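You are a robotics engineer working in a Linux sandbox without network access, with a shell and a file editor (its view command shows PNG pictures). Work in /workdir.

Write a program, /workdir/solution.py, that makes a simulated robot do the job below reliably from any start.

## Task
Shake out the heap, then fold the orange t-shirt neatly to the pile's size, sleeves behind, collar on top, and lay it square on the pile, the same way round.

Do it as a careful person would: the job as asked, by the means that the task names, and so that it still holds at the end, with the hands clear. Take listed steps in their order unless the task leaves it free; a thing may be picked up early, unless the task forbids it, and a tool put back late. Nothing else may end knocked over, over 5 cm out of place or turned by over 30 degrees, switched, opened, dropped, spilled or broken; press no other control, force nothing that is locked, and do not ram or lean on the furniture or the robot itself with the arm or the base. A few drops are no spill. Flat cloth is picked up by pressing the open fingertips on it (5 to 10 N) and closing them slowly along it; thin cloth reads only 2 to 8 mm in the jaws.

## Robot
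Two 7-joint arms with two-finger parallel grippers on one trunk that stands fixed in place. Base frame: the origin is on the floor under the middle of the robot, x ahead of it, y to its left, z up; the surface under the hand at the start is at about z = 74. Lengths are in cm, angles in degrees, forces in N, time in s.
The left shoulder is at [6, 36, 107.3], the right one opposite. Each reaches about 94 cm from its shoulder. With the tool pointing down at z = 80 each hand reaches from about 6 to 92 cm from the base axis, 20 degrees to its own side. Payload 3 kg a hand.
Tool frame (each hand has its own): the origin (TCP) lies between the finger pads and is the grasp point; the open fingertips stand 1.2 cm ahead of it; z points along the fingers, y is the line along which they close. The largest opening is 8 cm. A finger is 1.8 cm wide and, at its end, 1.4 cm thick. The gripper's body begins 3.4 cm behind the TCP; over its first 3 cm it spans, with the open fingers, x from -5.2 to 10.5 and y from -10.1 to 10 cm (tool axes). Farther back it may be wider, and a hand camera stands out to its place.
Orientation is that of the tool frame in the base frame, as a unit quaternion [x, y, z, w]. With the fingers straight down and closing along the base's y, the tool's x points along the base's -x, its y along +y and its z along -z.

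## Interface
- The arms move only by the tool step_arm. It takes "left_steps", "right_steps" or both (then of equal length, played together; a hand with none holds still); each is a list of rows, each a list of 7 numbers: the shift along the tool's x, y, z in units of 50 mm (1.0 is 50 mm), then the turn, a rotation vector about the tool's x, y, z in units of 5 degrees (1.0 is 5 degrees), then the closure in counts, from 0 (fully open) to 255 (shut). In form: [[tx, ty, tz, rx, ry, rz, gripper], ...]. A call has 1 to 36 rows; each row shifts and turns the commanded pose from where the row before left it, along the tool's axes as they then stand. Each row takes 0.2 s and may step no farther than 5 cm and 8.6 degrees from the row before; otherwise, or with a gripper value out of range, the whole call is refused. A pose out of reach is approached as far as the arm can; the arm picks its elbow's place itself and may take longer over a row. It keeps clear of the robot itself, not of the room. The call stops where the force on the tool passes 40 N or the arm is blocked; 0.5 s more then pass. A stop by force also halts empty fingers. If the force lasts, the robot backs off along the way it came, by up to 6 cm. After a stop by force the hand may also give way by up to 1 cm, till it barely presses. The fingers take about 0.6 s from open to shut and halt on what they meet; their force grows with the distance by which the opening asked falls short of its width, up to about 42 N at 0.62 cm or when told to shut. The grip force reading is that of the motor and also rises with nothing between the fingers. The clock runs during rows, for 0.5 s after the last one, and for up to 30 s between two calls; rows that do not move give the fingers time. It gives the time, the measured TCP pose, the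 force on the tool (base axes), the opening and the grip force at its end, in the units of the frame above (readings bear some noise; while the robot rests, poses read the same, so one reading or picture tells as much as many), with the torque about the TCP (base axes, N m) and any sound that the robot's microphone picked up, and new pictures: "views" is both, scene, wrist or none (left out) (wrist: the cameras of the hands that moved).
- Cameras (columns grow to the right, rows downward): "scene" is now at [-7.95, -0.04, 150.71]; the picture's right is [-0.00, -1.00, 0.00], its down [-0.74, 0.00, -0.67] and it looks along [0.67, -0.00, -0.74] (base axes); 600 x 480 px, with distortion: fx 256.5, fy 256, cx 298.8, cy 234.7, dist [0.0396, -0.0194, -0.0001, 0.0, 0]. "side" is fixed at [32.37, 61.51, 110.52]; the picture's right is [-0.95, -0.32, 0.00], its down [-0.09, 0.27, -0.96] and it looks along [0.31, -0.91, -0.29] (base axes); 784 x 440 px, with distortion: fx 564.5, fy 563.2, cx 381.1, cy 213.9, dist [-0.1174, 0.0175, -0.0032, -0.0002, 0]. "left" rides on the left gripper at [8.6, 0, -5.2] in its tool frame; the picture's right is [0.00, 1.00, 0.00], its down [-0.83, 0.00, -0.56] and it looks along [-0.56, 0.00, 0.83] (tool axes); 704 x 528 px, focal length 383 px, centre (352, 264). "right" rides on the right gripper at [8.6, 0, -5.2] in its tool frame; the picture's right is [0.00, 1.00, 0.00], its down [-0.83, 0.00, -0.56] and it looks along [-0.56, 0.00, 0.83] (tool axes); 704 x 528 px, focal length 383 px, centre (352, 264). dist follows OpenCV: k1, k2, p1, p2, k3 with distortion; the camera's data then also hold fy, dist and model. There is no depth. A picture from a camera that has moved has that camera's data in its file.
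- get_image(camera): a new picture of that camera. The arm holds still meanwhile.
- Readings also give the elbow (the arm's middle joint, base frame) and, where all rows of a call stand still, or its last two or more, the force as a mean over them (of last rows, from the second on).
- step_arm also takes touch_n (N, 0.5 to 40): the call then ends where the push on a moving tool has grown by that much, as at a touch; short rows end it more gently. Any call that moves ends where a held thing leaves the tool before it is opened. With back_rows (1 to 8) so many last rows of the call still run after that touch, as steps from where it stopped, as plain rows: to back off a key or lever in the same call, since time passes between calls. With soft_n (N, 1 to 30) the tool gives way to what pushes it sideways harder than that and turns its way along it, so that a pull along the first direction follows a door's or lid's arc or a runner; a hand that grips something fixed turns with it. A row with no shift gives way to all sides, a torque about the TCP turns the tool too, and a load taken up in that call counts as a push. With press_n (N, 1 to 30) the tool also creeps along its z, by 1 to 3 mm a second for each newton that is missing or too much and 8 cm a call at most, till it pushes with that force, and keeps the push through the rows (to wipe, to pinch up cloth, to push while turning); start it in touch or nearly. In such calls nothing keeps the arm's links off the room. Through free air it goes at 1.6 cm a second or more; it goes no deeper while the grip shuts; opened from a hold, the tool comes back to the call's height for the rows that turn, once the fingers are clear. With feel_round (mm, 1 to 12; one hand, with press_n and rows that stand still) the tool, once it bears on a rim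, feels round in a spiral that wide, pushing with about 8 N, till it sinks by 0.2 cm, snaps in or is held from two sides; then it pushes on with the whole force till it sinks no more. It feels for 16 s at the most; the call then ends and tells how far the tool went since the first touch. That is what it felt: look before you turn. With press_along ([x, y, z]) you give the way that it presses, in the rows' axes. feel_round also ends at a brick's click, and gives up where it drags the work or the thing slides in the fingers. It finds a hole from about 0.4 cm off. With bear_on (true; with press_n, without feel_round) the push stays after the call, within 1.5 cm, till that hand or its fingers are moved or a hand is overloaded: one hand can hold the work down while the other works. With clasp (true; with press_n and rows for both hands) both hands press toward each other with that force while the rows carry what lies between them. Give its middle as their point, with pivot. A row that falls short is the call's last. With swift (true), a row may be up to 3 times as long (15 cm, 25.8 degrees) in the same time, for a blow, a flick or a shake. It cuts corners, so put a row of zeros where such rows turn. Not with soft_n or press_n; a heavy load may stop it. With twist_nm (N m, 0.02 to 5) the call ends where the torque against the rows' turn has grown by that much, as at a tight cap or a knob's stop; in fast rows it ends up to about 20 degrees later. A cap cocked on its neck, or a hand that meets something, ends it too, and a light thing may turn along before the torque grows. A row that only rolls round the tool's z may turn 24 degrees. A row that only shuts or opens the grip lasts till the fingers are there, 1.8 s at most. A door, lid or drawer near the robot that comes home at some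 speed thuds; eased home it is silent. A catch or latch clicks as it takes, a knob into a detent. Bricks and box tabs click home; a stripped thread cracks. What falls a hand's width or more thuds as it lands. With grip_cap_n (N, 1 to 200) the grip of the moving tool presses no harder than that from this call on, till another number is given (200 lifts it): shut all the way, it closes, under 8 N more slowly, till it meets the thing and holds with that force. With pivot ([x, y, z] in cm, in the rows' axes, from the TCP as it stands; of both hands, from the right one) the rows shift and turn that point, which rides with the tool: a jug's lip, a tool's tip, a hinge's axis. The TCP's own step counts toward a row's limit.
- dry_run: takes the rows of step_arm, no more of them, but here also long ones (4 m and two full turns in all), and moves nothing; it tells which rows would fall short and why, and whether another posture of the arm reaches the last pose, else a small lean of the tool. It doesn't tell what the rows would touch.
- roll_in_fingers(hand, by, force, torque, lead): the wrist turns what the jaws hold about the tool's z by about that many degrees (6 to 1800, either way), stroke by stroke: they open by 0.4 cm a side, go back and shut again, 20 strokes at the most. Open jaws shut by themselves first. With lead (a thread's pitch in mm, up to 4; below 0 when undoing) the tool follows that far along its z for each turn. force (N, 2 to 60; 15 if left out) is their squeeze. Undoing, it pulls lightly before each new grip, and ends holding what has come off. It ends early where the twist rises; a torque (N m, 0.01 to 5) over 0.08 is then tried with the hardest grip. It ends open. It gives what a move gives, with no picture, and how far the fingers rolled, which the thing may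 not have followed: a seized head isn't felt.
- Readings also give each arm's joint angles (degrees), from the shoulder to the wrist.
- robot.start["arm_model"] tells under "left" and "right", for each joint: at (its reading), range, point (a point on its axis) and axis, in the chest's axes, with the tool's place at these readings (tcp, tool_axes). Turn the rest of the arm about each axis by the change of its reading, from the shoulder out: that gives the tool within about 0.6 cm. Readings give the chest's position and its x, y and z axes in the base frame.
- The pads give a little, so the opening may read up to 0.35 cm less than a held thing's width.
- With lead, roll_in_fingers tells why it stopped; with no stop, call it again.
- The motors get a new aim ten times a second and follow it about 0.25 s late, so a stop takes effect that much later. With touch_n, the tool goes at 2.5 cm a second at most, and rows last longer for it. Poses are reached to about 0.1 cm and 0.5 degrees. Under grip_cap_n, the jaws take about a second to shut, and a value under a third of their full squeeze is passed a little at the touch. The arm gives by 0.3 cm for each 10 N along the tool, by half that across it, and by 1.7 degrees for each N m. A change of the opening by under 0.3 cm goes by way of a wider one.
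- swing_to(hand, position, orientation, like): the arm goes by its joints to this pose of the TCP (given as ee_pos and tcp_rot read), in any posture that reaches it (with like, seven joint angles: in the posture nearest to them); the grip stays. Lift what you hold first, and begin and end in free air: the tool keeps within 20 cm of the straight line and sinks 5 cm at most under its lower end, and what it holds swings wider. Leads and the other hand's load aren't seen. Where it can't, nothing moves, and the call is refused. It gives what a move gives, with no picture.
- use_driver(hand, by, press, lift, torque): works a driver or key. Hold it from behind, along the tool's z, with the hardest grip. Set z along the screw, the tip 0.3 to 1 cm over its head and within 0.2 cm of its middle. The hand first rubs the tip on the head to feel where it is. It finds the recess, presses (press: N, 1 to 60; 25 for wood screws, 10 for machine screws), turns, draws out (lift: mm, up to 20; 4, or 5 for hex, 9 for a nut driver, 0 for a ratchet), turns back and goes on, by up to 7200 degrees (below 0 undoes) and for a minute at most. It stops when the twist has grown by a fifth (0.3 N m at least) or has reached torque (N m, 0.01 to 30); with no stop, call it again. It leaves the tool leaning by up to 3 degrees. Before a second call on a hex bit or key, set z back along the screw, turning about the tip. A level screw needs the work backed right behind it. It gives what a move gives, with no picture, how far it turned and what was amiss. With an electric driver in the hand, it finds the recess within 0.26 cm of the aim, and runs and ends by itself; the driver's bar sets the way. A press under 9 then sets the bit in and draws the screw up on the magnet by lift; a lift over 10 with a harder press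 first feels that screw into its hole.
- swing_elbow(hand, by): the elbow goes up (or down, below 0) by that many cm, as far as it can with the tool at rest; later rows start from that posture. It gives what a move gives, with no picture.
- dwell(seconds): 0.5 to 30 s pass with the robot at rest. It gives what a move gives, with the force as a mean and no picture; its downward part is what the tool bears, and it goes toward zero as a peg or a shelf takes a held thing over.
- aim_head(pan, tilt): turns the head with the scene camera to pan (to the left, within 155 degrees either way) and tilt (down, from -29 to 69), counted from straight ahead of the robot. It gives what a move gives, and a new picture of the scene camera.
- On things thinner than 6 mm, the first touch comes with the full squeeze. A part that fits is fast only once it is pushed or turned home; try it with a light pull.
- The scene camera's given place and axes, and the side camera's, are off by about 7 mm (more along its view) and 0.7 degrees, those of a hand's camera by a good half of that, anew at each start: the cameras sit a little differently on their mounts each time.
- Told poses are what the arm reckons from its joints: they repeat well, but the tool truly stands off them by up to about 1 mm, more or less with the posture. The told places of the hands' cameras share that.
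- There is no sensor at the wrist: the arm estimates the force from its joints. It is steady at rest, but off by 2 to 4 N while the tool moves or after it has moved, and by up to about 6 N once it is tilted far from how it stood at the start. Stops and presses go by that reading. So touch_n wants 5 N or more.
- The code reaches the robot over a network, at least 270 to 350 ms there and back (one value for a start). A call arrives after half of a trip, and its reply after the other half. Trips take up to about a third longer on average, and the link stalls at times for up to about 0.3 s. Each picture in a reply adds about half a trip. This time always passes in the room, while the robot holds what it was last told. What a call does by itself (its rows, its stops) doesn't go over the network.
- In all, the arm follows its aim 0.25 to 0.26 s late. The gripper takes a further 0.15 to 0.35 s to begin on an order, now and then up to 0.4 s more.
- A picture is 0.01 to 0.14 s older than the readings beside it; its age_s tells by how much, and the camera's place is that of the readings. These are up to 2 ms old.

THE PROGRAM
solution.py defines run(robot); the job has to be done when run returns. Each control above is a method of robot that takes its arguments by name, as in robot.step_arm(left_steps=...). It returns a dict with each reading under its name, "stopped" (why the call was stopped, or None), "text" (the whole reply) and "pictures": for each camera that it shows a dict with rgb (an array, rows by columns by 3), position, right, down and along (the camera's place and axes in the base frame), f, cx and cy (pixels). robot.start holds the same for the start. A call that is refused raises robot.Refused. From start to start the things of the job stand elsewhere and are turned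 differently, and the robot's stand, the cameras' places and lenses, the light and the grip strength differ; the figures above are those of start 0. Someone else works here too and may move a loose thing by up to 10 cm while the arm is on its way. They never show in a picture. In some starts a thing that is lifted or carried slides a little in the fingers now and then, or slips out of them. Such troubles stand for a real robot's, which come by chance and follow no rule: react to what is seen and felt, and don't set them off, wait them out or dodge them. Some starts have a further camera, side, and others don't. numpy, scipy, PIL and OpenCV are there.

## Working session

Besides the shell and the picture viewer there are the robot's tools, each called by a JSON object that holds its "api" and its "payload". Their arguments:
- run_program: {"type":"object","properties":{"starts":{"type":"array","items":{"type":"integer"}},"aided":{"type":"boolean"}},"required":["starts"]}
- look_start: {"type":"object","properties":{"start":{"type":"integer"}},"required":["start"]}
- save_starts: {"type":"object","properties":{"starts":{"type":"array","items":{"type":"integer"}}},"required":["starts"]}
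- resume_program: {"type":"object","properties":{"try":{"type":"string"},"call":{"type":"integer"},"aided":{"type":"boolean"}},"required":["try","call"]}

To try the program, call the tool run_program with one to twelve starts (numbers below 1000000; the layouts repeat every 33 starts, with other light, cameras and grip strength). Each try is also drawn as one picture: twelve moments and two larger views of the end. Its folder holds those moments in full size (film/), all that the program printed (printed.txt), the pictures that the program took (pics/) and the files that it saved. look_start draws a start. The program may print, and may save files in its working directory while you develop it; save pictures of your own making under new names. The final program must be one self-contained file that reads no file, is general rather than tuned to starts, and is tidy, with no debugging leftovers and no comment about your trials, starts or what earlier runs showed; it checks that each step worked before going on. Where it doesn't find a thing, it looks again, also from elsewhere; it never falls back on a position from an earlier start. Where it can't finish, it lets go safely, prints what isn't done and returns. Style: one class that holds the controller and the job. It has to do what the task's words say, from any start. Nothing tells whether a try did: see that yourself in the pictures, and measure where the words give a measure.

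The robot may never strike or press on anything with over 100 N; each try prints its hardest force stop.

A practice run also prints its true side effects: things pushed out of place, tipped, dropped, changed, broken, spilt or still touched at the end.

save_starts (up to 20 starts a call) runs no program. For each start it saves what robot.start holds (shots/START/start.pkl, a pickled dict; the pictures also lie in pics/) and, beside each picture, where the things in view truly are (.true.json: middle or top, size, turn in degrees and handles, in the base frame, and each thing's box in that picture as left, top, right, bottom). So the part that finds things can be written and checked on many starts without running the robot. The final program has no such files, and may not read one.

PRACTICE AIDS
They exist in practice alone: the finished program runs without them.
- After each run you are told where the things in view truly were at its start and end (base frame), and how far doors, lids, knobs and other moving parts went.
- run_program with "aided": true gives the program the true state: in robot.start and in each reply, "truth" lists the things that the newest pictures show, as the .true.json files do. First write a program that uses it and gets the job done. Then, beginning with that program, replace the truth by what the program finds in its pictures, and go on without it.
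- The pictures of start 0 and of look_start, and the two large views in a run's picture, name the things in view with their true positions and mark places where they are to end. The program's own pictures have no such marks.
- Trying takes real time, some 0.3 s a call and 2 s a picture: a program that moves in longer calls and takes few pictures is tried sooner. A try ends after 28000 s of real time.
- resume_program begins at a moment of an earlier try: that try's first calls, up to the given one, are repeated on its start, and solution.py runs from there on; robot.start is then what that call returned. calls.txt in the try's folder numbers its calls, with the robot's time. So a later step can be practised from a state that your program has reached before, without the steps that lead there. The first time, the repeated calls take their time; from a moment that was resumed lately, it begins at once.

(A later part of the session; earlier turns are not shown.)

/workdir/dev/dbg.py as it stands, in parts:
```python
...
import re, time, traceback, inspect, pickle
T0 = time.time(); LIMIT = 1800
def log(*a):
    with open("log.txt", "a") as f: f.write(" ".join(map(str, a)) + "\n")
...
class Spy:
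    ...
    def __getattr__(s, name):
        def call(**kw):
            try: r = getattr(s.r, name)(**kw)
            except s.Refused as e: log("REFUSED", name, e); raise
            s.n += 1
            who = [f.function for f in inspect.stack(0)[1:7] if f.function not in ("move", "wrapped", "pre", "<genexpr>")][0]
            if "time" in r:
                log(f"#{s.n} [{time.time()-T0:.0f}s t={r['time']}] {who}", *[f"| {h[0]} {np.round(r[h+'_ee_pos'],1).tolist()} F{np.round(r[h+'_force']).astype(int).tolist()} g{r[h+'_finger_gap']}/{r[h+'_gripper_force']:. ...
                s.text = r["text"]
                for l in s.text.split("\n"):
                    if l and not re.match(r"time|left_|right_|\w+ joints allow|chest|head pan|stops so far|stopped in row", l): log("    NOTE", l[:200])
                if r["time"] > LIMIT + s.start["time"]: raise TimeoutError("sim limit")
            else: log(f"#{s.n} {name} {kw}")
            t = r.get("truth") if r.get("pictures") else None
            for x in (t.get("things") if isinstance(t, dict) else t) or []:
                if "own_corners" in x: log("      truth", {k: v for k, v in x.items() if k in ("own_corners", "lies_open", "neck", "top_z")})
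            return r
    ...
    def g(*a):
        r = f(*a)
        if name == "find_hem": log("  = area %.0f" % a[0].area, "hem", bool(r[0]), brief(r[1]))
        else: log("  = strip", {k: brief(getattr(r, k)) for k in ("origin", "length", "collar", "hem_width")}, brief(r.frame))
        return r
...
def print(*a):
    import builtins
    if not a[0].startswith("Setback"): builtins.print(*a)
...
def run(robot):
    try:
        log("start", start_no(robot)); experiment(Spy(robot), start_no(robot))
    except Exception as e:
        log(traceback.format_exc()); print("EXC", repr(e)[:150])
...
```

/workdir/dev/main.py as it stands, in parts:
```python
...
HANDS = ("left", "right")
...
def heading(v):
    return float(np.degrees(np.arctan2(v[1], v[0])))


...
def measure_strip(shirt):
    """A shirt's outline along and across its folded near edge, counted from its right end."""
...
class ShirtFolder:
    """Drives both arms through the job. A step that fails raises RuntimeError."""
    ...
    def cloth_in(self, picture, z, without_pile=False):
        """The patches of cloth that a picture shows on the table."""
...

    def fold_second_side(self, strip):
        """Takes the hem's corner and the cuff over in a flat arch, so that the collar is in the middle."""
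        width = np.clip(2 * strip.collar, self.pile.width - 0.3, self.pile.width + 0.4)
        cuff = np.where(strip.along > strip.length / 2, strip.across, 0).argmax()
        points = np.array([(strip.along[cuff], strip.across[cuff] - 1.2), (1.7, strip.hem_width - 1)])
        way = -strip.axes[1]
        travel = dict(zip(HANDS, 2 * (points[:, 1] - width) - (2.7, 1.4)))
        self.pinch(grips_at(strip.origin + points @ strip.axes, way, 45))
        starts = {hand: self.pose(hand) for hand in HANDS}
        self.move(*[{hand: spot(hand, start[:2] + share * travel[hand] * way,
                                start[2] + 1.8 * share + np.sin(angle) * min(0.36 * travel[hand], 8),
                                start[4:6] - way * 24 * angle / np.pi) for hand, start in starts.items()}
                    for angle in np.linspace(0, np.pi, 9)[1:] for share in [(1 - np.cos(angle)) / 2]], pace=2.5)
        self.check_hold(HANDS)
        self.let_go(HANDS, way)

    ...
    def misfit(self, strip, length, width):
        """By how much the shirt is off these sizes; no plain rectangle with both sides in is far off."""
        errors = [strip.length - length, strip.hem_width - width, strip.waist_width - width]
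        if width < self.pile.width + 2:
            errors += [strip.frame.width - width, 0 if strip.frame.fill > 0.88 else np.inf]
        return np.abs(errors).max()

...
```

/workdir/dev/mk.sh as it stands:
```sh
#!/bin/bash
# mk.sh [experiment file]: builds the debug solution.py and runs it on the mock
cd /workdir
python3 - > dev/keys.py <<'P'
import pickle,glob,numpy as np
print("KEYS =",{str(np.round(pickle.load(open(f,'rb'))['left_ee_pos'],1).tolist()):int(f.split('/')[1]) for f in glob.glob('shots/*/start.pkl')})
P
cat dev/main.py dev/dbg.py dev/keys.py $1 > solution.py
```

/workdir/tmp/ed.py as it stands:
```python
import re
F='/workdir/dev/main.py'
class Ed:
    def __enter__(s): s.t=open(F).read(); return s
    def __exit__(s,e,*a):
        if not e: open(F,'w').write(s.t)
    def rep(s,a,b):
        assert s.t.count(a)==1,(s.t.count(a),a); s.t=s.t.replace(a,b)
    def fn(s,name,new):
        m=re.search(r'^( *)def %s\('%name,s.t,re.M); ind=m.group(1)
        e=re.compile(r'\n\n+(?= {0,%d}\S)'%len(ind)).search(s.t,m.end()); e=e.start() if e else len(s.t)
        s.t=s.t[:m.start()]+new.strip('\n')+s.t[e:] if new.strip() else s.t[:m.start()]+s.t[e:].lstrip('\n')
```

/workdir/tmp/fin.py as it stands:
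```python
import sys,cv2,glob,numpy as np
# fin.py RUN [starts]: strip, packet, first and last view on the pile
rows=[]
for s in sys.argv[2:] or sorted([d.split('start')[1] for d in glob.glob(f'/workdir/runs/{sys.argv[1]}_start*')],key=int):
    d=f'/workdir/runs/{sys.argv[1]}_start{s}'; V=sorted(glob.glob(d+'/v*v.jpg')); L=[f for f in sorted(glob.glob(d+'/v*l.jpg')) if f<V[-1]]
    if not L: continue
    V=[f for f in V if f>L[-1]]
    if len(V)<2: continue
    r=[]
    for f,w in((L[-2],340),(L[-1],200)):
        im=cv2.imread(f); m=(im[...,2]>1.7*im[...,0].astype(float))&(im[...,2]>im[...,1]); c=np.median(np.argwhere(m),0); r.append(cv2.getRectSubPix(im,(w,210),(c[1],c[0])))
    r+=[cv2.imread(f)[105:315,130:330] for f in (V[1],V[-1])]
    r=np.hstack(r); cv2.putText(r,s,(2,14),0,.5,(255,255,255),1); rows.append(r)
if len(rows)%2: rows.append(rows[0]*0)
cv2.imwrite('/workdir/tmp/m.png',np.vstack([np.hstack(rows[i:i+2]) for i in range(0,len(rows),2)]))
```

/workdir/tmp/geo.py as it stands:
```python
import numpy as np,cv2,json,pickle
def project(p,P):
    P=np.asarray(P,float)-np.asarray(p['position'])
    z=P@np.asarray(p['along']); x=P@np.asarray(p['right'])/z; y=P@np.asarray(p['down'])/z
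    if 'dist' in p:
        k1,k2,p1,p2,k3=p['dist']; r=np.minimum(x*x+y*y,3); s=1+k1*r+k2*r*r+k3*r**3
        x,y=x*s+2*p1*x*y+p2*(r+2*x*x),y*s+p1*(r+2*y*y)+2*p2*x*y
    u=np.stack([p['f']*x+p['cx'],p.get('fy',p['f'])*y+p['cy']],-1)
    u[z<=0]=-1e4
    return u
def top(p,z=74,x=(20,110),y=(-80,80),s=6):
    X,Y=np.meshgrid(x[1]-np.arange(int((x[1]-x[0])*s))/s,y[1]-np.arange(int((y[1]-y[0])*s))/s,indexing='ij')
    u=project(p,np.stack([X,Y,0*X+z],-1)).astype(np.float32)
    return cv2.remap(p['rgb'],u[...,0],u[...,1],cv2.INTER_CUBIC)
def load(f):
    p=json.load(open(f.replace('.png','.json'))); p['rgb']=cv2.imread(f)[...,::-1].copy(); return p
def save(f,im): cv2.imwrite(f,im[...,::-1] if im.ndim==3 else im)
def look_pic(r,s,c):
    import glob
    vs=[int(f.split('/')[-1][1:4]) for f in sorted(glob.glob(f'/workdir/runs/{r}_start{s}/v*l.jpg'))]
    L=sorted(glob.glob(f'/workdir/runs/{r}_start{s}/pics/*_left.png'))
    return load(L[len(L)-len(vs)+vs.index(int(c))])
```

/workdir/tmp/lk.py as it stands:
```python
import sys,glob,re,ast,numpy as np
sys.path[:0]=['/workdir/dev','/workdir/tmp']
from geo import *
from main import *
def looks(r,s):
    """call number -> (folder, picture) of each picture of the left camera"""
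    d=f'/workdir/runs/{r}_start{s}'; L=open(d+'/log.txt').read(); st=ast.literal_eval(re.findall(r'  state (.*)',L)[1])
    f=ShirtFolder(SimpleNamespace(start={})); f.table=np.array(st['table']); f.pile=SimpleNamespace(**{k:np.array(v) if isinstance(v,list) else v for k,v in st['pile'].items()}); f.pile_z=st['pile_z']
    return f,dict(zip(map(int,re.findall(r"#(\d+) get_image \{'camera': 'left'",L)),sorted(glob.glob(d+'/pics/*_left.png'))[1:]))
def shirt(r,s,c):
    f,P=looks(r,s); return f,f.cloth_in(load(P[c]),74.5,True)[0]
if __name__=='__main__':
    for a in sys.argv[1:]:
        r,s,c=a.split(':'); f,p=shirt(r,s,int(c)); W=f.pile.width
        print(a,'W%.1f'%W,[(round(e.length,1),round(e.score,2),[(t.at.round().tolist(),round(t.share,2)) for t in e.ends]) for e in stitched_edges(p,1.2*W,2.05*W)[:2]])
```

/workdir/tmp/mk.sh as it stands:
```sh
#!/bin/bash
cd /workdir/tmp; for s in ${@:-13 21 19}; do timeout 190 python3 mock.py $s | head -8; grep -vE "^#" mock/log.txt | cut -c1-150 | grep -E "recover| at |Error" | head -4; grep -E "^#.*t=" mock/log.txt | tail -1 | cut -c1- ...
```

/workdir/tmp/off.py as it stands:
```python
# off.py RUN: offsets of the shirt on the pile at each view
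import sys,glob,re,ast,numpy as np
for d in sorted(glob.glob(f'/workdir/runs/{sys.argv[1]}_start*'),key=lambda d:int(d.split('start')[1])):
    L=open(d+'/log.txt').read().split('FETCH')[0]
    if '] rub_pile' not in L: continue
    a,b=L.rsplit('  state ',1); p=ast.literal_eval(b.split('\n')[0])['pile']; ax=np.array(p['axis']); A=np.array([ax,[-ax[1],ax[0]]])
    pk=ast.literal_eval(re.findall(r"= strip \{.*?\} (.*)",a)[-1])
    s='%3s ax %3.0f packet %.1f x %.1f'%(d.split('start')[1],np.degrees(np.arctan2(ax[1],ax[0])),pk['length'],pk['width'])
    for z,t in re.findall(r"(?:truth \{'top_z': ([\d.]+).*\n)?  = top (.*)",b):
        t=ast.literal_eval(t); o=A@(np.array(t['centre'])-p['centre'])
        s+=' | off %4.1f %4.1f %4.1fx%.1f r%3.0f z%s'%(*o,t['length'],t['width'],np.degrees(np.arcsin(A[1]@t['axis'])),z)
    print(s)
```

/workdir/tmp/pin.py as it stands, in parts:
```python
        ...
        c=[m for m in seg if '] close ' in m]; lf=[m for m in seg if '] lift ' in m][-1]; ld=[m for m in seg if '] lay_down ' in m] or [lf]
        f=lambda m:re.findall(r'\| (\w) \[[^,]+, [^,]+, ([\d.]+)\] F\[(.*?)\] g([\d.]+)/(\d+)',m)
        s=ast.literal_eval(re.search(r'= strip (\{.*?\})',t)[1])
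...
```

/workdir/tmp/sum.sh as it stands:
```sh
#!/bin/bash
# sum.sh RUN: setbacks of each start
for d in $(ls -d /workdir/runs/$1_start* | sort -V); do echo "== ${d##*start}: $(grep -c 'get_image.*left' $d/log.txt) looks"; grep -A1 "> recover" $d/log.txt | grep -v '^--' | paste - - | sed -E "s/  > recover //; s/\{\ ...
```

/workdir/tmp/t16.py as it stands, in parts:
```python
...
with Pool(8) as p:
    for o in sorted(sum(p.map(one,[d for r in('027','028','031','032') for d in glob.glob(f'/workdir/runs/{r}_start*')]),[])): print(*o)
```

```bash
cd /workdir && tmp/sum.sh 033; python3 tmp/off.py 033; cat runs/033_start*/printed.txt; python3 tmp/fin.py 033
```

```text
== 99: 14 looks
== 100: 11 looks
== 101: 12 looks
== 102: 9 looks
== 104: 11 looks
== 105: 11 looks
== 106: 11 looks
== 107: 11 looks
== 108: 9 looks
== 109: 11 looks
== 110: 11 looks
== 111: 15 looks
 99 ax   7 packet 22.7 x 20.3 | off  0.0  0.1 23.7x19.9 r  2 z
100 ax  14 packet 22.6 x 18.9 | off -0.1  0.2 23.0x18.6 r -1 z
101 ax -17 packet 22.4 x 19.6 | off  0.2 -0.1 23.8x18.9 r -3 z
102 ax  21 packet 22.9 x 20.0 | off  0.6 -0.7 24.1x19.9 r -1 z | off  0.1 -0.3 23.5x20.5 r -3 z
104 ax  -4 packet 22.4 x 19.2 | off -0.2  0.6 23.4x19.2 r  4 z
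105 ax  29 packet 22.7 x 19.6 | off  0.6 -0.2 23.8x18.4 r  1 z | off -0.1  0.0 23.1x18.3 r  1 z
106 ax  29 packet 23.1 x 18.8 | off -0.2 -0.2 22.9x18.4 r  2 z
107 ax  14 packet 21.9 x 19.3 | off -0.6  0.5 23.1x19.3 r  5 z
108 ax  -5 packet 22.0 x 20.2 | off  0.0 -0.1 22.6x19.1 r -2 z
109 ax  -1 packet 21.6 x 20.6 | off  0.4 -0.2 21.9x20.7 r -1 z
110 ax -18 packet 22.7 x 19.7 | off  0.5  0.0 23.1x19.1 r -2 z
111 ax  13 packet 22.8 x 19.3 | off -0.2 -0.2 23.6x18.9 r  3 z
```

View /workdir/tmp/m.png

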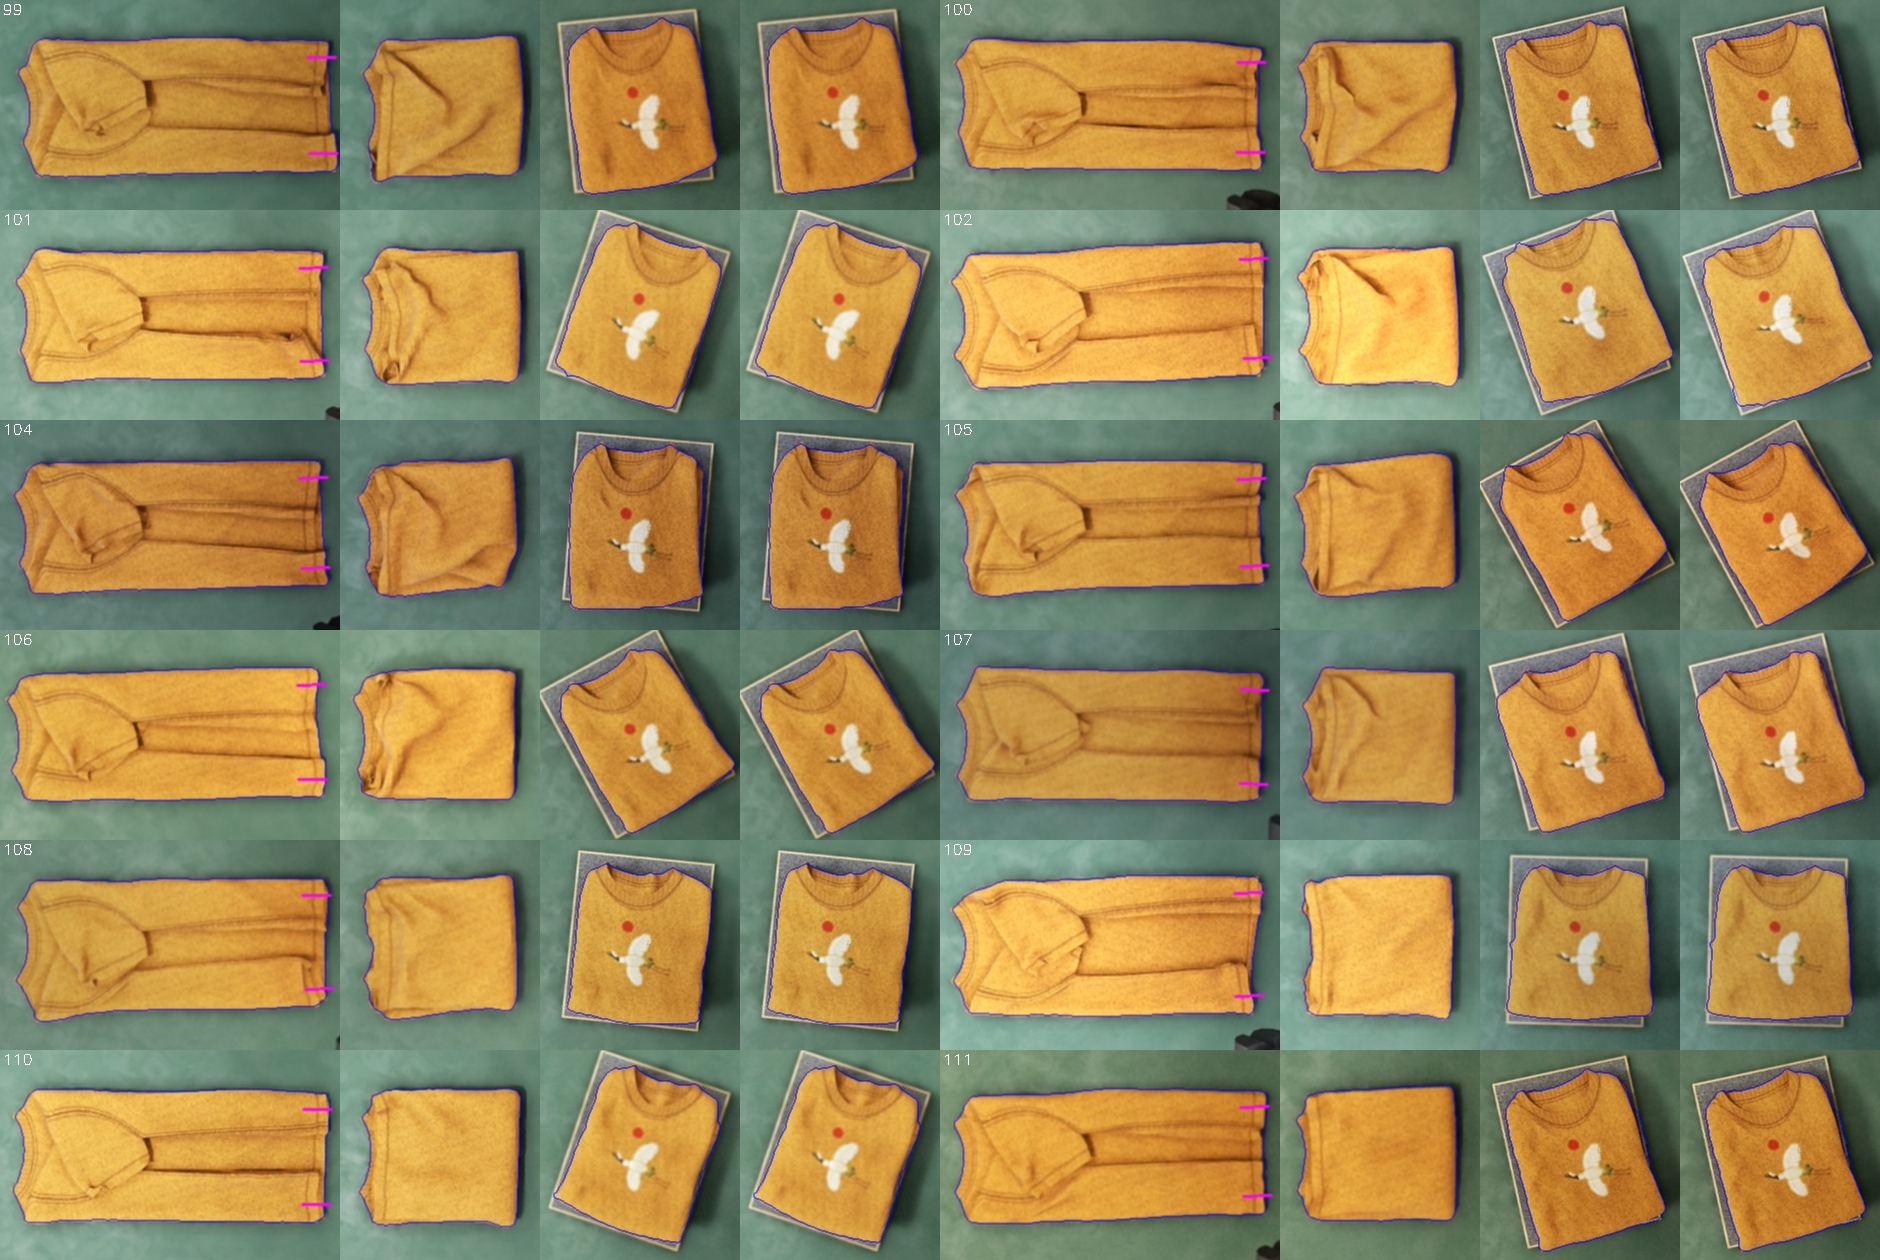

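```bash
cd /workdir && cp dev/main.py dev/main_v33.py && cat > tmp/fs.py <<'E'
# fs.py RUNS: each fold with its gaps and measures
from lk import *
from multiprocessing import Pool
def one(d):
    r,s=d.split('/')[-1].split('_start'); L=open(d+'/log.txt').read(); f,P=looks(r,s)
    o='%3s p%.1fx%.1f'%(s,f.pile.length,f.pile.width); last=''
    for l in L.split('\n'):
        if m:=re.match(r"#(\d+) get_image \{'camera': 'left'",l): c=int(m[1])
        if m:=re.search(r'\] (lift|fold_second_side|fold_in_half) ',l): k=m[1]; g=','.join(x[1:] for x in re.findall(r' g([\d.]+)/',l))
        if '= strip' in l:
            p=f.cloth_in(load(P[c]),74.5,True)[0]; t=measure_strip(p); w=lambda a:np.ptp(t.across[np.abs(t.along-a)<1])
            if k=='lift': last=' | l%.1f c%4.1f h%.1f w%.1f a%3.0f'%(t.length,t.collar,t.hem_width,t.waist_width,heading(t.axes[0])-90)
            elif k=='fold_second_side': o+=last+' | S g%-7s c%4.1f %.1f %.1f %.1f %.1f a%3.0f'%(g,t.collar,w(3),w(12),w(t.length/2),w(t.length-7),heading(t.axes[0])-90)
            else: o+=' | H %.1f %.1f'%(t.length,t.frame.width)
        if '= top' in l: top=ast.literal_eval(l[l.index('{'):])
    return o+' | T %.1f %.1f'%(top['length'],top['width'])
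with Pool(8) as p: print(*p.map(one,[d for r in sys.argv[1:] for d in sorted(glob.glob(f'/workdir/runs/{r}_start*'),key=lambda d:int(d.split('start')[1]))]),sep='\n')
E
cd tmp && python3 fs.py 032 033; python3 - <<'E'
import json,glob,collections
c=collections.Counter()
for f in glob.glob('/workdir/shots/*/pics/*scene*.true.json'):
    j=json.load(open(f)); j=j['things'] if isinstance(j,dict) else j
    for t in j:
        if 'folded' in t['name']: c[str(t.get('size'))]+=1
print(c)
E
```

```text
 59 p22.1x18.4 | l44.7 c 9.7 h25.3 w25.5 a  1 | S g.25,.25 c10.3 18.6 19.0 19.0 19.2 a  2 | H 21.9 19.5 | T 22.6 18.9
 61 p22.9x19.7 | l44.8 c10.2 h26.7 w26.7 a -0 | S g.24,.27 c10.2 19.1 19.0 19.1 19.7 a -0 | H 22.8 20.4 | T 23.8 19.4
 62 p22.2x19.1 | l44.2 c 8.9 h24.2 w24.6 a -1 | S g.29,.28 c 9.4 18.6 18.7 18.9 19.4 a -0 | H 22.7 20.2 | T 22.1 19.1
 63 p22.5x18.7 | l44.7 c 8.8 h24.7 w25.2 a -1 | S g.24,.28 c10.3 18.9 19.0 18.8 19.0 a  0 | H 22.5 20.0 | T 22.8 19.3
 64 p22.5x18.6 | l43.3 c 9.6 h24.9 w25.2 a -0 | S g.26,.31 c 9.1 18.1 18.6 18.6 19.4 a  0 | H 22.2 19.7 | T 23.2 19.5
 65 p22.0x18.4 | l45.2 c 8.6 h23.6 w24.0 a  0 | S g.25,.32 c 8.6 17.9 18.4 18.2 18.0 a  0 | H 22.6 19.0 | T 21.9 18.4
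 70 p22.3x18.5 | l43.9 c 9.5 h25.3 w25.4 a -0 | S g.25,.31 c10.0 18.3 18.7 18.9 19.0 a  1 | H 22.5 19.6 | T 22.9 18.8
 80 p22.4x18.5 | l43.7 c 9.6 h24.7 w24.9 a -0 | S g.26,.32 c 9.8 18.6 18.6 18.5 19.0 a -0 | H 22.5 19.6 | T 23.4 19.3
 81 p22.6x18.8 | l44.6 c 9.1 h27.0 w27.0 a  1 | S g.33,.24 c 9.6 18.4 18.4 18.4 19.0 a  2 | H 22.9 19.2 | T 23.7 19.0
 82 p22.9x19.6 | l44.3 c 9.6 h26.0 w26.3 a -0 | S g.23,.23 c 9.9 19.1 19.7 19.2 19.3 a  0 | H 23.0 19.9 | T 23.4 19.5
 83 p22.1x18.5 | l44.5 c 9.0 h25.4 w25.4 a -1 | S g.27,.23 c 9.6 17.3 17.9 18.3 17.8 a -0 | H 22.4 18.6 | T 22.7 18.1
 85 p22.0x18.4 | l44.5 c 8.5 h25.5 w25.5 a  1 | S g.3,.3   c 9.1 16.5 16.9 17.3 17.2 a  2 | H 22.4 18.1 | T 22.6 17.8
 99 p23.0x19.1 | l44.7 c 9.8 h26.7 w26.7 a  1 | S g.22,.32 c 9.8 19.0 19.1 19.5 19.7 a  1 | H 22.8 20.4 | T 23.7 19.9
100 p22.2x18.4 | l43.7 c10.0 h26.1 w26.2 a -1 | S g.26,.26 c10.0 18.0 18.6 18.4 18.6 a -0 | H 22.7 18.8 | T 23.0 18.6
101 p22.6x18.8 | l43.8 c 9.1 h25.3 w25.3 a  0 | S g.25,.28 c 9.5 18.4 18.4 18.3 18.8 a  0 | H 22.5 19.6 | T 23.8 18.9
102 p22.7x18.8 | l44.7 c10.0 h25.4 w25.7 a  2 | S g.3,.24  c 9.9 19.1 19.4 19.3 19.2 a  3 | H 23.0 20.0 | T 23.5 20.5
104 p22.6x18.7 | l44.2 c 8.6 h26.2 w26.2 a  1 | S g.25,.31 c 9.1 17.9 18.1 18.4 18.8 a  2 | H 22.5 19.2 | T 23.4 19.2
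105 p22.2x18.5 | l43.2 c 9.0 h24.5 w25.0 a  1 | S g.26,.32 c 9.8 17.7 18.1 18.2 19.1 a  2 | H 22.7 19.6 | T 23.1 18.3
106 p22.2x18.6 | l44.6 c 9.0 h26.8 w26.8 a  0 | S g.23,.2  c 9.4 18.6 18.6 18.6 18.3 a  1 | H 23.2 18.9 | T 22.9 18.4
107 p22.7x19.0 | l43.8 c 8.5 h25.7 w25.7 a -1 | S g.27,.25 c 8.4 18.4 18.9 18.5 18.9 a -1 | H 22.0 19.3 | T 23.1 19.3
108 p22.4x18.6 | l44.6 c 9.3 h25.7 w25.7 a  0 | S g.26,.23 c10.3 18.5 18.7 18.7 20.0 a  2 | H 22.7 20.2 | T 22.6 19.1
109 p22.4x18.7 | l43.8 c 9.9 h24.7 w25.1 a  0 | S g.24,.24 c10.1 19.6 19.9 19.8 19.2 a  0 | H 21.6 20.6 | T 21.9 20.7
110 p22.3x18.6 | l45.0 c 9.4 h24.7 w25.3 a -1 | S g.26,.24 c 9.7 18.8 19.0 18.4 18.7 a -0 | H 23.0 19.7 | T 23.1 19.1
111 p22.7x18.7 | l44.4 c 9.0 h24.3 w24.8 a  1 | S g.26,.32 c 9.8 17.9 18.2 18.9 18.3 a  2 | H 22.8 19.3 | T 23.6 18.9
Counter({'[18.9, 22.9, 2.1]': 70})
```

```bash
cd /workdir && head -qn1 runs/033_start*/log.txt | xargs; cd tmp && cat > e9.py <<'E'
from ed import Ed
with Ed() as e:
    e.rep('''    # Moving
''','''    @property
    def fold_width(self):
        """Between the side folds; less than the pile's width, since the folded shirt spreads."""
        return self.pile.width - 0.5

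    # Moving
''')
    e.rep('side = shirt.collar + self.pile.width / 2 - 0.1','side = shirt.collar + self.fold_width / 2 - 0.1')
    e.rep('self.pile.width - 0.3, self.pile.width + 0.4)','self.fold_width - 0.2, self.fold_width + 0.4)')
    e.rep('if width < self.pile.width + 2:','if width < self.fold_width + 2.2:')
    e.rep('self.misfit(strip, length, self.pile.width)','self.misfit(strip, length, self.fold_width)')
    e.rep('(flat.hem_width + self.pile.width) / 2','(flat.hem_width + self.fold_width) / 2')
    e.rep('abs(strip.collar - self.pile.width / 2)','abs(strip.collar - self.fold_width / 2)')
    e.rep('- size).max() < 2.1:','- size).max() < 2.0:')
E
python3 e9.py; cd ..; cat > dev/x7.py <<'E'

FAULTS = {  # layout: (caller, a caller further up, which such call, hand, share of the rows)
    0: ("lay_on_pile", "lay_on_pile", 2, "right", 0.35), 1: ("shake", "shake_by_hem", 1, "left", 0.2),
    2: ("lift", "fold_first_side", 1, "right", 0.7), 3: ("fold_second_side", "fold_to", 1, "left", 0.35),
    4: ("fold_in_half", "fold_to", 1, "right", 0.45), 5: ("lay_on_pile", "lay_on_pile", 3, "right", 0.1),
    6: ("shake", "draw_out", 1, "left", 0.0), 7: ("lay_on_pile", "lay_on_pile", 1, "right", 0.7),
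    8: ("shake", "shake_out", 2, "both", 0.0)}
def experiment(robot, no):
    real, count = robot.__getattr__("step_arm"), [0]
    def step_arm(**kw):
        st = [f.function for f in inspect.stack(0)[1:12] if f.function not in ("move", "wrapped", "pre")]
        if no in FAULTS and st[0] == FAULTS[no][0] and FAULTS[no][1] in st:
            count[0] += 1
            if count[0] == FAULTS[no][2]:
                log("FAULT", FAULTS[no])
                for h in HANDS:
                    if FAULTS[no][3] in (h, "both"):
                        rows = kw[h + "_steps"]; k = int(len(rows) * FAULTS[no][4])
                        for r in rows[k:k + 3]: r[6] = 170
        return real(**kw)
    robot.step_arm = step_arm
    job = ShirtFolder(robot)
    if no == 9:
        pinch = job.pinch
        job.pinch = lambda *a, **k: pinch(*a, **{**k, "full": 9} if "full" in k else k)
    if no in (10, 11):
        find, lay, done = job.find_pile, job.lay_on_pile, []
        def off():
            find(); job.pile.centre = job.pile.centre + ((0, 7) if no == 10 else (-7, -4)); job.find_pile = find; log("FAULT pile")
        def lay_on_pile(p):
            if not done: job.find_pile = off; done.append(1)
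            lay(p)
        job.lay_on_pile = lay_on_pile
    job.run()
E
sed -i 's/("move", "wrapped", "pre", "<genexpr>")/("move", "wrapped", "pre", "<genexpr>", "step_arm")/; s/LIMIT = 1800/LIMIT = 1100/' dev/dbg.py; dev/mk.sh dev/x7.py; tmp/mk.sh 2 | head -4; grep FAULT tmp/mock/log.txt
```

```text
start -1 start -1 start -1 start -1 start -1 start -1 start -1 start -1 start -1 start -1 start -1 start -1
IK right [ 47. -23.  90.] 0.06 [ 10.  25.  -2. 120.  11.  52. 108.]
EXC TimeoutError('sim limit')
  > recover ['the shirt does not lie square on the pile'] {}
    at ['run', 'square_up'] | []
FAULT ('lift', 'fold_first_side', 1, 'right', 0.7)
```

{"api": "run_program", "payload": {"starts": [0,1,2,3,4,5,6,7,8,9,10,11], "aided": true}}

```text
start 0: the program ran to its end; ended at 917 s after 298 calls; force stops 0; side effects: none; picture: runs/034_start0/film.png
truly, at the start (base frame, cm): orange painting t-shirt middle [63.2, 6.9, 76.2], its own corners (two of the hem, then the upper outer ends) [[58.2, 4.5, 74.3], [63.6, 7.5, 74.2], [66.6, 0.8, 74.1], [58.5, 18.3, 74.2]], the middle of its top edge [67.7, 10.5, 74.2], 22% lying open; folded orange t-shirt middle [63.5, -30.5, 78.1], turned -83.0 degrees; folded orange t-shirt middle [64.6, -29.6, 76.0], turned -86.0 degrees; shirt pile board middle [63.9, -30.0, 74.5], turned -85.0 degrees
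truly, at the end (base frame, cm): orange painting t-shirt middle [61.8, -30.7, 80.3], its own corners (two of the hem, then the upper outer ends) [[71.4, -26.7, 79.8], [71.0, -32.9, 79.7], [65.5, -24.5, 80.6], [63.3, -35.6, 80.0]], the middle of its top edge [74.1, -30.5, 79.3], 27% lying open; folded orange t-shirt middle [63.5, -30.5, 78.1], turned -83.0 degrees; folded orange t-shirt middle [64.6, -29.6, 76.0], turned -86.0 degrees; shirt pile board middle [63.9, -30.0, 74.5], turned -85.0 degrees

start 1: the program ran to its end; ended at 585 s after 193 calls; force stops 0; side effects: none; picture: runs/034_start1/film.png
truly, at the start (base frame, cm): orange painting t-shirt middle [60.0, 1.5, 76.2], its own corners (two of the hem, then the upper outer ends) [[55.0, -1.0, 74.3], [60.4, 2.1, 74.2], [63.5, -4.6, 74.1], [55.2, 12.9, 74.2]], the middle of its top edge [64.5, 5.2, 74.2], 22% lying open; folded orange t-shirt middle [57.4, -38.6, 78.1], turned -75.0 degrees; folded orange t-shirt middle [58.4, -37.3, 76.0], turned -78.0 degrees; shirt pile board middle [57.8, -38.0, 74.5], turned -77.0 degrees
truly, at the end (base frame, cm): orange painting t-shirt middle [56.1, -38.6, 80.4], its own corners (two of the hem, then the upper outer ends) [[63.9, -32.8, 79.8], [65.4, -40.2, 79.7], [60.7, -35.9, 80.2], [59.4, -41.8, 80.3]], the middle of its top edge [66.7, -34.7, 79.9], 29% lying open; folded orange t-shirt middle [57.4, -38.5, 78.1], turned -75.0 degrees; folded orange t-shirt middle [58.4, -37.3, 76.0], turned -78.0 degrees; shirt pile board middle [57.8, -38.0, 74.5], turned -77.0 degrees

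start 2: the program ran to its end; ended at 1009 s after 334 calls; force stops 1, the hardest at 40 N; side effects: none; picture: runs/034_start2/film.png
truly, at the start (base frame, cm): orange painting t-shirt middle [58.7, -0.4, 76.2], its own corners (two of the hem, then the upper outer ends) [[53.8, -2.9, 74.3], [59.1, 0.2, 74.2], [62.2, -6.5, 74.1], [53.9, 10.9, 74.2]], the middle of its top edge [63.2, 3.3, 74.2], 22% lying open; folded orange t-shirt middle [55.5, -26.2, 78.1], turned -107.0 degrees; folded orange t-shirt middle [56.5, -26.1, 76.0], turned -110.0 degrees; shirt pile board middle [56.2, -26.0, 74.5], turned -108.0 degrees
truly, at the end (base frame, cm): orange painting t-shirt middle [54.7, -25.1, 80.4], its own corners (two of the hem, then the upper outer ends) [[64.3, -24.5, 79.4], [60.3, -31.0, 79.3], [60.2, -20.0, 81.0], [54.9, -30.2, 80.2]], the middle of its top edge [66.6, -28.5, 79.3], 28% lying open; folded orange t-shirt middle [55.5, -26.2, 78.1], turned -107.0 degrees; folded orange t-shirt middle [56.5, -26.1, 76.0], turned -110.0 degrees; shirt pile board middle [56.2, -25.9, 74.5], turned -108.0 degrees

start 3: the program ran to its end; ended at 882 s after 291 calls; force stops 2, the hardest at 40 N; side effects: none; picture: runs/034_start3/film.png
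truly, at the start (base frame, cm): orange painting t-shirt middle [64.0, -0.1, 76.2], its own corners (two of the hem, then the upper outer ends) [[59.4, -3.1, 74.3], [64.3, 0.6, 74.2], [68.1, -5.7, 74.1], [58.0, 10.7, 74.2]], the middle of its top edge [68.1, 4.1, 74.2], 22% lying open; folded orange t-shirt middle [59.7, -27.4, 78.1], turned -69.0 degrees; folded orange t-shirt middle [60.5, -26.6, 76.0], turned -72.0 degrees; shirt pile board middle [60.0, -26.8, 74.5], turned -70.0 degrees
truly, at the end (base frame, cm): orange painting t-shirt middle [58.3, -27.9, 80.5], its own corners (two of the hem, then the upper outer ends) [[64.5, -21.7, 79.7], [68.1, -28.4, 79.8], [59.1, -20.9, 81.5], [61.8, -31.0, 80.0]], the middle of its top edge [70.0, -23.6, 79.3], 28% lying open; folded orange t-shirt middle [59.7, -27.4, 78.1], turned -69.0 degrees; folded orange t-shirt middle [60.5, -26.6, 76.0], turned -72.0 degrees; shirt pile board middle [60.0, -26.8, 74.5], turned -70.0 degrees

start 4: the program ran to its end; ended at 1103 s after 353 calls; force stops 0; side effects: class tee is still touched; picture: runs/034_start4/film.png
truly, at the start (base frame, cm): orange painting t-shirt middle [58.6, 9.6, 76.2], its own corners (two of the hem, then the upper outer ends) [[53.4, 7.6, 74.3], [59.0, 10.1, 74.2], [61.5, 3.2, 74.1], [54.9, 21.3, 74.2]], the middle of its top edge [63.4, 12.8, 74.2], 22% lying open; folded orange t-shirt middle [55.9, -24.5, 78.1], turned -95.0 degrees; folded orange t-shirt middle [56.9, -24.6, 76.0], turned -97.0 degrees; shirt pile board middle [56.5, -24.1, 74.5], turned -96.0 degrees
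truly, at the end (base frame, cm): orange painting t-shirt middle [57.8, 22.5, 104.8], its own corners (two of the hem, then the upper outer ends) [[55.6, 0.7, 92.0], [58.8, 0.1, 112.6], [60.4, 33.9, 102.2], [53.9, 33.4, 84.1]], the middle of its top edge [56.9, 41.8, 108.2], 15% lying open
EXC TimeoutError('sim limit')

start 5: the program ran to its end; ended at 1102 s after 344 calls; force stops 1, the hardest at 40 N; side effects: class tee is still touched; picture: runs/034_start5/film.png
truly, at the start (base frame, cm): orange painting t-shirt middle [63.1, -0.5, 76.2], its own corners (two of the hem, then the upper outer ends) [[58.2, -3.1, 74.3], [63.5, 0.1, 74.2], [66.8, -6.5, 74.1], [58.1, 10.7, 74.2]], the middle of its top edge [67.5, 3.3, 74.2], 22% lying open; folded orange t-shirt middle [58.1, -31.9, 78.1], turned -94.0 degrees; folded orange t-shirt middle [59.1, -32.0, 76.0], turned -96.0 degrees; shirt pile board middle [58.6, -31.5, 74.5], turned -95.0 degrees
truly, at the end (base frame, cm): orange painting t-shirt middle [55.8, -31.7, 80.4], its own corners (two of the hem, then the upper outer ends) [[64.4, -27.4, 79.2], [62.8, -35.3, 79.4], [61.4, -26.3, 80.2], [57.7, -36.9, 80.4]], the middle of its top edge [68.5, -32.8, 79.5], 27% lying open; folded orange t-shirt middle [58.1, -32.0, 78.1], turned -94.0 degrees; folded orange t-shirt middle [59.1, -32.0, 76.0], turned -96.0 degrees; shirt pile board middle [58.6, -31.5, 74.5], turned -95.0 degrees
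EXC TimeoutError('sim limit')

start 6: the program ran to its end; ended at 546 s after 185 calls; force stops 0; side effects: none; picture: runs/034_start6/film.png
truly, at the start (base frame, cm): orange painting t-shirt middle [69.1, 10.4, 76.2], its own corners (two of the hem, then the upper outer ends) [[63.8, 8.9, 74.3], [69.6, 10.9, 74.2], [71.4, 3.8, 74.1], [66.6, 22.4, 74.2]], the middle of its top edge [74.2, 13.1, 74.2], 22% lying open; folded orange t-shirt middle [68.0, -22.6, 78.1], turned -60.0 degrees; folded orange t-shirt middle [68.6, -22.2, 76.0], turned -63.0 degrees; shirt pile board middle [68.2, -22.0, 74.5], turned -61.0 degrees
truly, at the end (base frame, cm): orange painting t-shirt middle [67.1, -23.1, 80.4], its own corners (two of the hem, then the upper outer ends) [[74.5, -17.1, 80.0], [77.0, -20.2, 79.3], [67.5, -15.8, 80.5], [70.6, -25.8, 80.0]], the middle of its top edge [77.9, -17.7, 79.3], 27% lying open; folded orange t-shirt middle [68.0, -22.6, 78.1], turned -60.0 degrees; folded orange t-shirt middle [68.6, -22.2, 76.0], turned -63.0 degrees; shirt pile board middle [68.2, -22.0, 74.5], turned -61.0 degrees

start 7: the program ran to its end; ended at 1103 s after 349 calls; force stops 1, the hardest at 40 N; side effects: none; picture: runs/034_start7/film.png
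truly, at the start (base frame, cm): orange painting t-shirt middle [70.6, -18.7, 76.2], its own corners (two of the hem, then the upper outer ends) [[65.4, -20.7, 74.3], [71.0, -18.2, 74.2], [73.5, -25.1, 74.1], [67.0, -7.0, 74.2]], the middle of its top edge [75.4, -15.5, 74.2], 22% lying open; folded orange t-shirt middle [68.0, -48.9, 78.1], turned -61.0 degrees; folded orange t-shirt middle [68.6, -48.4, 76.0], turned -63.0 degrees; shirt pile board middle [68.3, -48.2, 74.5], turned -62.0 degrees
truly, at the end (base frame, cm): orange painting t-shirt middle [51.8, 10.6, 75.1], its own corners (two of the hem, then the upper outer ends) [[54.5, 21.5, 74.6], [47.9, 20.7, 76.2], [57.5, 13.1, 74.7], [46.8, 12.7, 75.4]], the middle of its top edge [51.6, 21.7, 74.2], 27% lying open; folded orange t-shirt middle [68.0, -48.9, 78.1], turned -61.0 degrees; folded orange t-shirt middle [68.6, -48.4, 76.0], turned -63.0 degrees; shirt pile board middle [68.3, -48.2, 74.5], turned -62.0 degrees
EXC TimeoutError('sim limit')

start 8: the program ran to its end; ended at 485 s after 172 calls; force stops 1, the hardest at 40 N; side effects: none; picture: runs/034_start8/film.png
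truly, at the start (base frame, cm): orange painting t-shirt middle [66.5, 10.2, 76.2], its own corners (two of the hem, then the upper outer ends) [[61.9, 7.2, 74.3], [66.8, 10.8, 74.2], [70.6, 4.5, 74.1], [60.5, 21.0, 74.2]], the middle of its top edge [70.6, 14.3, 74.2], 22% lying open; folded orange t-shirt middle [62.7, -26.6, 78.1], turned -75.0 degrees; folded orange t-shirt middle [63.7, -25.4, 76.0], turned -78.0 degrees; shirt pile board middle [63.1, -26.1, 74.5], turned -76.0 degrees
truly, at the end (base frame, cm): orange painting t-shirt middle [61.5, -26.7, 80.3], its own corners (two of the hem, then the upper outer ends) [[69.8, -19.5, 79.7], [71.4, -28.5, 80.0], [63.8, -20.0, 81.1], [64.5, -31.5, 80.1]], the middle of its top edge [73.1, -21.9, 79.3], 29% lying open; folded orange t-shirt middle [62.7, -26.6, 78.1], turned -75.0 degrees; folded orange t-shirt middle [63.7, -25.4, 76.0], turned -78.0 degrees; shirt pile board middle [63.1, -26.1, 74.5], turned -76.0 degrees

start 9: the program ran to its end; ended at 601 s after 197 calls; force stops 0; side effects: none; picture: runs/034_start9/film.png
truly, at the start (base frame, cm): orange painting t-shirt middle [58.0, 10.5, 76.2], its own corners (two of the hem, then the upper outer ends) [[53.4, 7.4, 74.3], [58.3, 11.2, 74.2], [62.2, 4.9, 74.1], [51.9, 21.2, 74.2]], the middle of its top edge [62.0, 14.7, 74.2], 22% lying open; folded orange t-shirt middle [59.3, -26.7, 78.1], turned -94.0 degrees; folded orange t-shirt middle [60.3, -26.8, 76.0], turned -97.0 degrees; shirt pile board middle [59.9, -26.2, 74.5], turned -96.0 degrees
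truly, at the end (base frame, cm): orange painting t-shirt middle [57.1, -26.3, 80.5], its own corners (two of the hem, then the upper outer ends) [[66.3, -22.9, 79.6], [65.9, -32.5, 79.6], [61.5, -22.4, 81.4], [59.7, -31.3, 80.8]], the middle of its top edge [68.6, -26.4, 79.3], 26% lying open; folded orange t-shirt middle [59.3, -26.7, 78.1], turned -94.0 degrees; folded orange t-shirt middle [60.3, -26.8, 76.0], turned -97.0 degrees; shirt pile board middle [59.9, -26.2, 74.5], turned -96.0 degrees

start 10: the program ran to its end; ended at 1102 s after 370 calls; force stops 0; side effects: none; picture: runs/034_start10/film.png
truly, at the start (base frame, cm): orange painting t-shirt middle [63.5, 4.1, 76.2], its own corners (two of the hem, then the upper outer ends) [[58.4, 2.0, 74.3], [64.0, 4.7, 74.2], [66.6, -2.2, 74.1], [59.6, 15.8, 74.2]], the middle of its top edge [68.2, 7.4, 74.2], 22% lying open; folded orange t-shirt middle [64.6, -27.5, 78.1], turned -90.0 degrees; folded orange t-shirt middle [65.6, -27.2, 76.0], turned -93.0 degrees; shirt pile board middle [65.1, -27.0, 74.5], turned -91.0 degrees
truly, at the end (base frame, cm): orange painting t-shirt middle [55.2, 17.1, 74.6], its own corners (two of the hem, then the upper outer ends) [[34.1, 2.0, 75.3], [62.6, -6.0, 75.0], [68.7, 17.3, 74.1], [37.7, 35.9, 75.7]], the middle of its top edge [62.7, 33.2, 74.2], 84% lying open; folded orange t-shirt middle [64.6, -27.5, 78.1], turned -90.0 degrees; folded orange t-shirt middle [65.6, -27.2, 76.0], turned -93.0 degrees; shirt pile board middle [65.1, -27.0, 74.5], turned -91.0 degrees
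EXC TimeoutError('sim limit')

start 11: the program ran to its end; ended at 1105 s after 366 calls; force stops 10, the hardest at 40 N; side effects: class tee is still touched; picture: runs/034_start11/film.png
truly, at the start (base frame, cm): orange painting t-shirt middle [56.2, -0.5, 76.2], its own corners (two of the hem, then the upper outer ends) [[51.1, -2.6, 74.3], [56.7, 0.0, 74.2], [59.2, -6.8, 74.1], [52.4, 11.2, 74.2]], the middle of its top edge [61.0, 2.8, 74.2], 22% lying open; folded orange t-shirt middle [59.0, -26.1, 78.1], turned -107.0 degrees; folded orange t-shirt middle [59.9, -26.0, 76.0], turned -110.0 degrees; shirt pile board middle [59.6, -25.8, 74.5], turned -108.0 degrees
truly, at the end (base frame, cm): orange painting t-shirt middle [45.3, 17.6, 75.3], its own corners (two of the hem, then the upper outer ends) [[61.2, -0.6, 75.5], [41.0, -4.4, 74.7], [52.7, 28.3, 74.4], [47.8, 10.7, 75.6]], the middle of its top edge [41.6, 35.5, 76.5], 42% lying open; shirt pile board middle [59.6, -25.9, 74.5], turned -108.0 degrees; folded orange t-shirt middle [60.3, -26.2, 76.0], turned -111.0 degrees; folded orange t-shirt middle [59.6, -26.9, 78.1], turned -111.0 degrees
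EXC TimeoutError('sim limit')
```

```bash
cd /workdir && tmp/sum.sh 034 200; python3 tmp/off.py 034; grep -c FAULT runs/034_start*/log.txt | xargs; grep -h NOTE runs/034_start*/log.txt | cut -c1-120 | sed -E 's/[0-9.]+/N/g' | sort | uniq -c
```

```text
== 0: 21 looks
[the cloth is not in the fingers]  [run, lay_on_pile, check_hold] | []
== 1: 13 looks
[the cloth is not in the fingers]  [spread, shake_by_hem, shake_out, shake, check_hold] | []
== 2: 22 looks
[the cloth is not in the fingers]  [run, fold, fold_first_side, lift, check_hold] | []
== 3: 19 looks
[the cloth is not in the fingers]  [fold_to, fold_second_side, check_hold] | []
[a fold came out uneven]  [run, fold, fold_to] | []
== 4: 24 looks
[the cloth is not in the fingers]  [spread, shake_by_hem, shake_out, shake, check_hold] | []
[the cloth is not in the fingers]  [fold_to, fold_in_half, check_hold] | []
[the shirt does not lie square on the pile]  [run, square_up] | []
TimeoutError: sim limit
== 5: 25 looks
[the shirt does not lie square on the pile]  [run, square_up] | []
TimeoutError: sim limit
== 6: 14 looks
[the cloth is not in the fingers]  [spread, lift_by_corner, draw_out, shake, check_hold] | []
[ (right hand): the arm was blocked (forearm on something outside); the commanded pose is now the measured one]  [spread, shake_out, pinch, touch, move] | []
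[a hand did not get to its place]  [spread, shake_out, pinch, touch, move] | [left hand out of reach, approached as far as the arm can: row 11 (row 11: the arm would meet the other arm; short by 1.3 c
[a hand did not get to its place]  [fold_to, fold_second_side, let_go, move] | [left hand out of reach, approached as far as the arm can: row 7 (row 7: joint 6 at its end (1 is at the shoulder); short
== 7: 26 looks
[the cloth is not in the fingers]  [run, lay_on_pile, check_hold] | []
[a hand did not get to its place]  [spread, shake_by_hem, shake_out, pinch, touch, move] | [right hand out of reach, approached as far as the arm can: row 14 (row 14: the arm would meet the other arm;
[a hand did not get to its place]  [spread, shake_by_hem, shake_out, pinch, touch, move] | [right hand out of reach, approached as far as the arm can: row 14 (row 14: the arm would meet the other arm;
[a hand did not get to its place]  [spread, shake_by_hem, shake_out, pinch, touch, move] | [right hand out of reach, approached as far as the arm can: row 14 (row 14: the arm would meet the other arm;
TimeoutError: sim limit
== 8: 12 looks
[the cloth is not in the fingers]  [spread, shake_out, shake, check_hold] | []
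== 9: 12 looks
== 10: 29 looks
[a fold came out uneven]  [run, fold, fold_to] | []
[the first fold came out uneven]  [run, fold] | []
TimeoutError: sim limit
== 11: 25 looks
[the shirt does not lie square on the pile]  [run, square_up] | []
[the cloth is not in the fingers]  [fetch, pinch, check_hold] | []
TimeoutError: sim limit
  0 ax   7 packet 22.5 x 19.1 | off -0.2 -0.2 23.2x19.1 r -4 z82.3
  1 ax  14 packet 23.0 x 20.3 | off -0.0 -0.6 23.3x20.0 r -3 z82.5 | off -0.1  0.1 23.1x19.8 r -3 z82.5
  2 ax -17 packet 22.4 x 18.9 | off  0.3  0.1 23.8x19.1 r -1 z82.7
  3 ax  20 packet 22.6 x 19.3 | off  0.2 -0.3 23.9x18.7 r  4 z82.6
  4 ax  -5 packet 24.3 x 18.8
  5 ax  -3 packet 22.9 x 18.7
  6 ax  29 packet 22.3 x 19.0 | off  0.3 -0.3 23.3x18.4 r -1 z82.4
  8 ax  15 packet 22.8 x 19.7 | off  0.5 -0.0 23.7x19.1 r  2 z82.5
  9 ax  -5 packet 22.1 x 19.1 | off -0.9 -0.3 22.9x19.2 r -1 z83.3
 11 ax -21 packet 21.9 x 19.8
runs/034_start0/log.txt:1 runs/034_start1/log.txt:1 runs/034_start10/log.txt:0 runs/034_start11/log.txt:1 runs/034_start2/log.txt:1 runs/034_start3/log.txt:1 runs/034_start4/log.txt:1 runs/034_start5/log.txt:1 runs/034_start6/log.txt:1 runs/034_start7/log.txt:1 runs/034_start8/log.txt:1 runs/034_start9/log.txt:0
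    141     NOTE hardest press of base, trunk or arm so far: N N
      1     NOTE left hand out of reach, approached as far as the arm can: row N (row N: joint N at its end (N is at the shoulde
      2     NOTE left hand out of reach, approached as far as the arm can: row N (row N: the arm would meet the other arm; sho
      3     NOTE left hand out of reach, approached as far as the arm can: row N (row N: the arm would meet the other arm; short
      7     NOTE right hand out of reach, approached as far as the arm can: row N (row N: the arm would meet the other arm; sh
      2     NOTE the right forearm leant on something, up to N N
```

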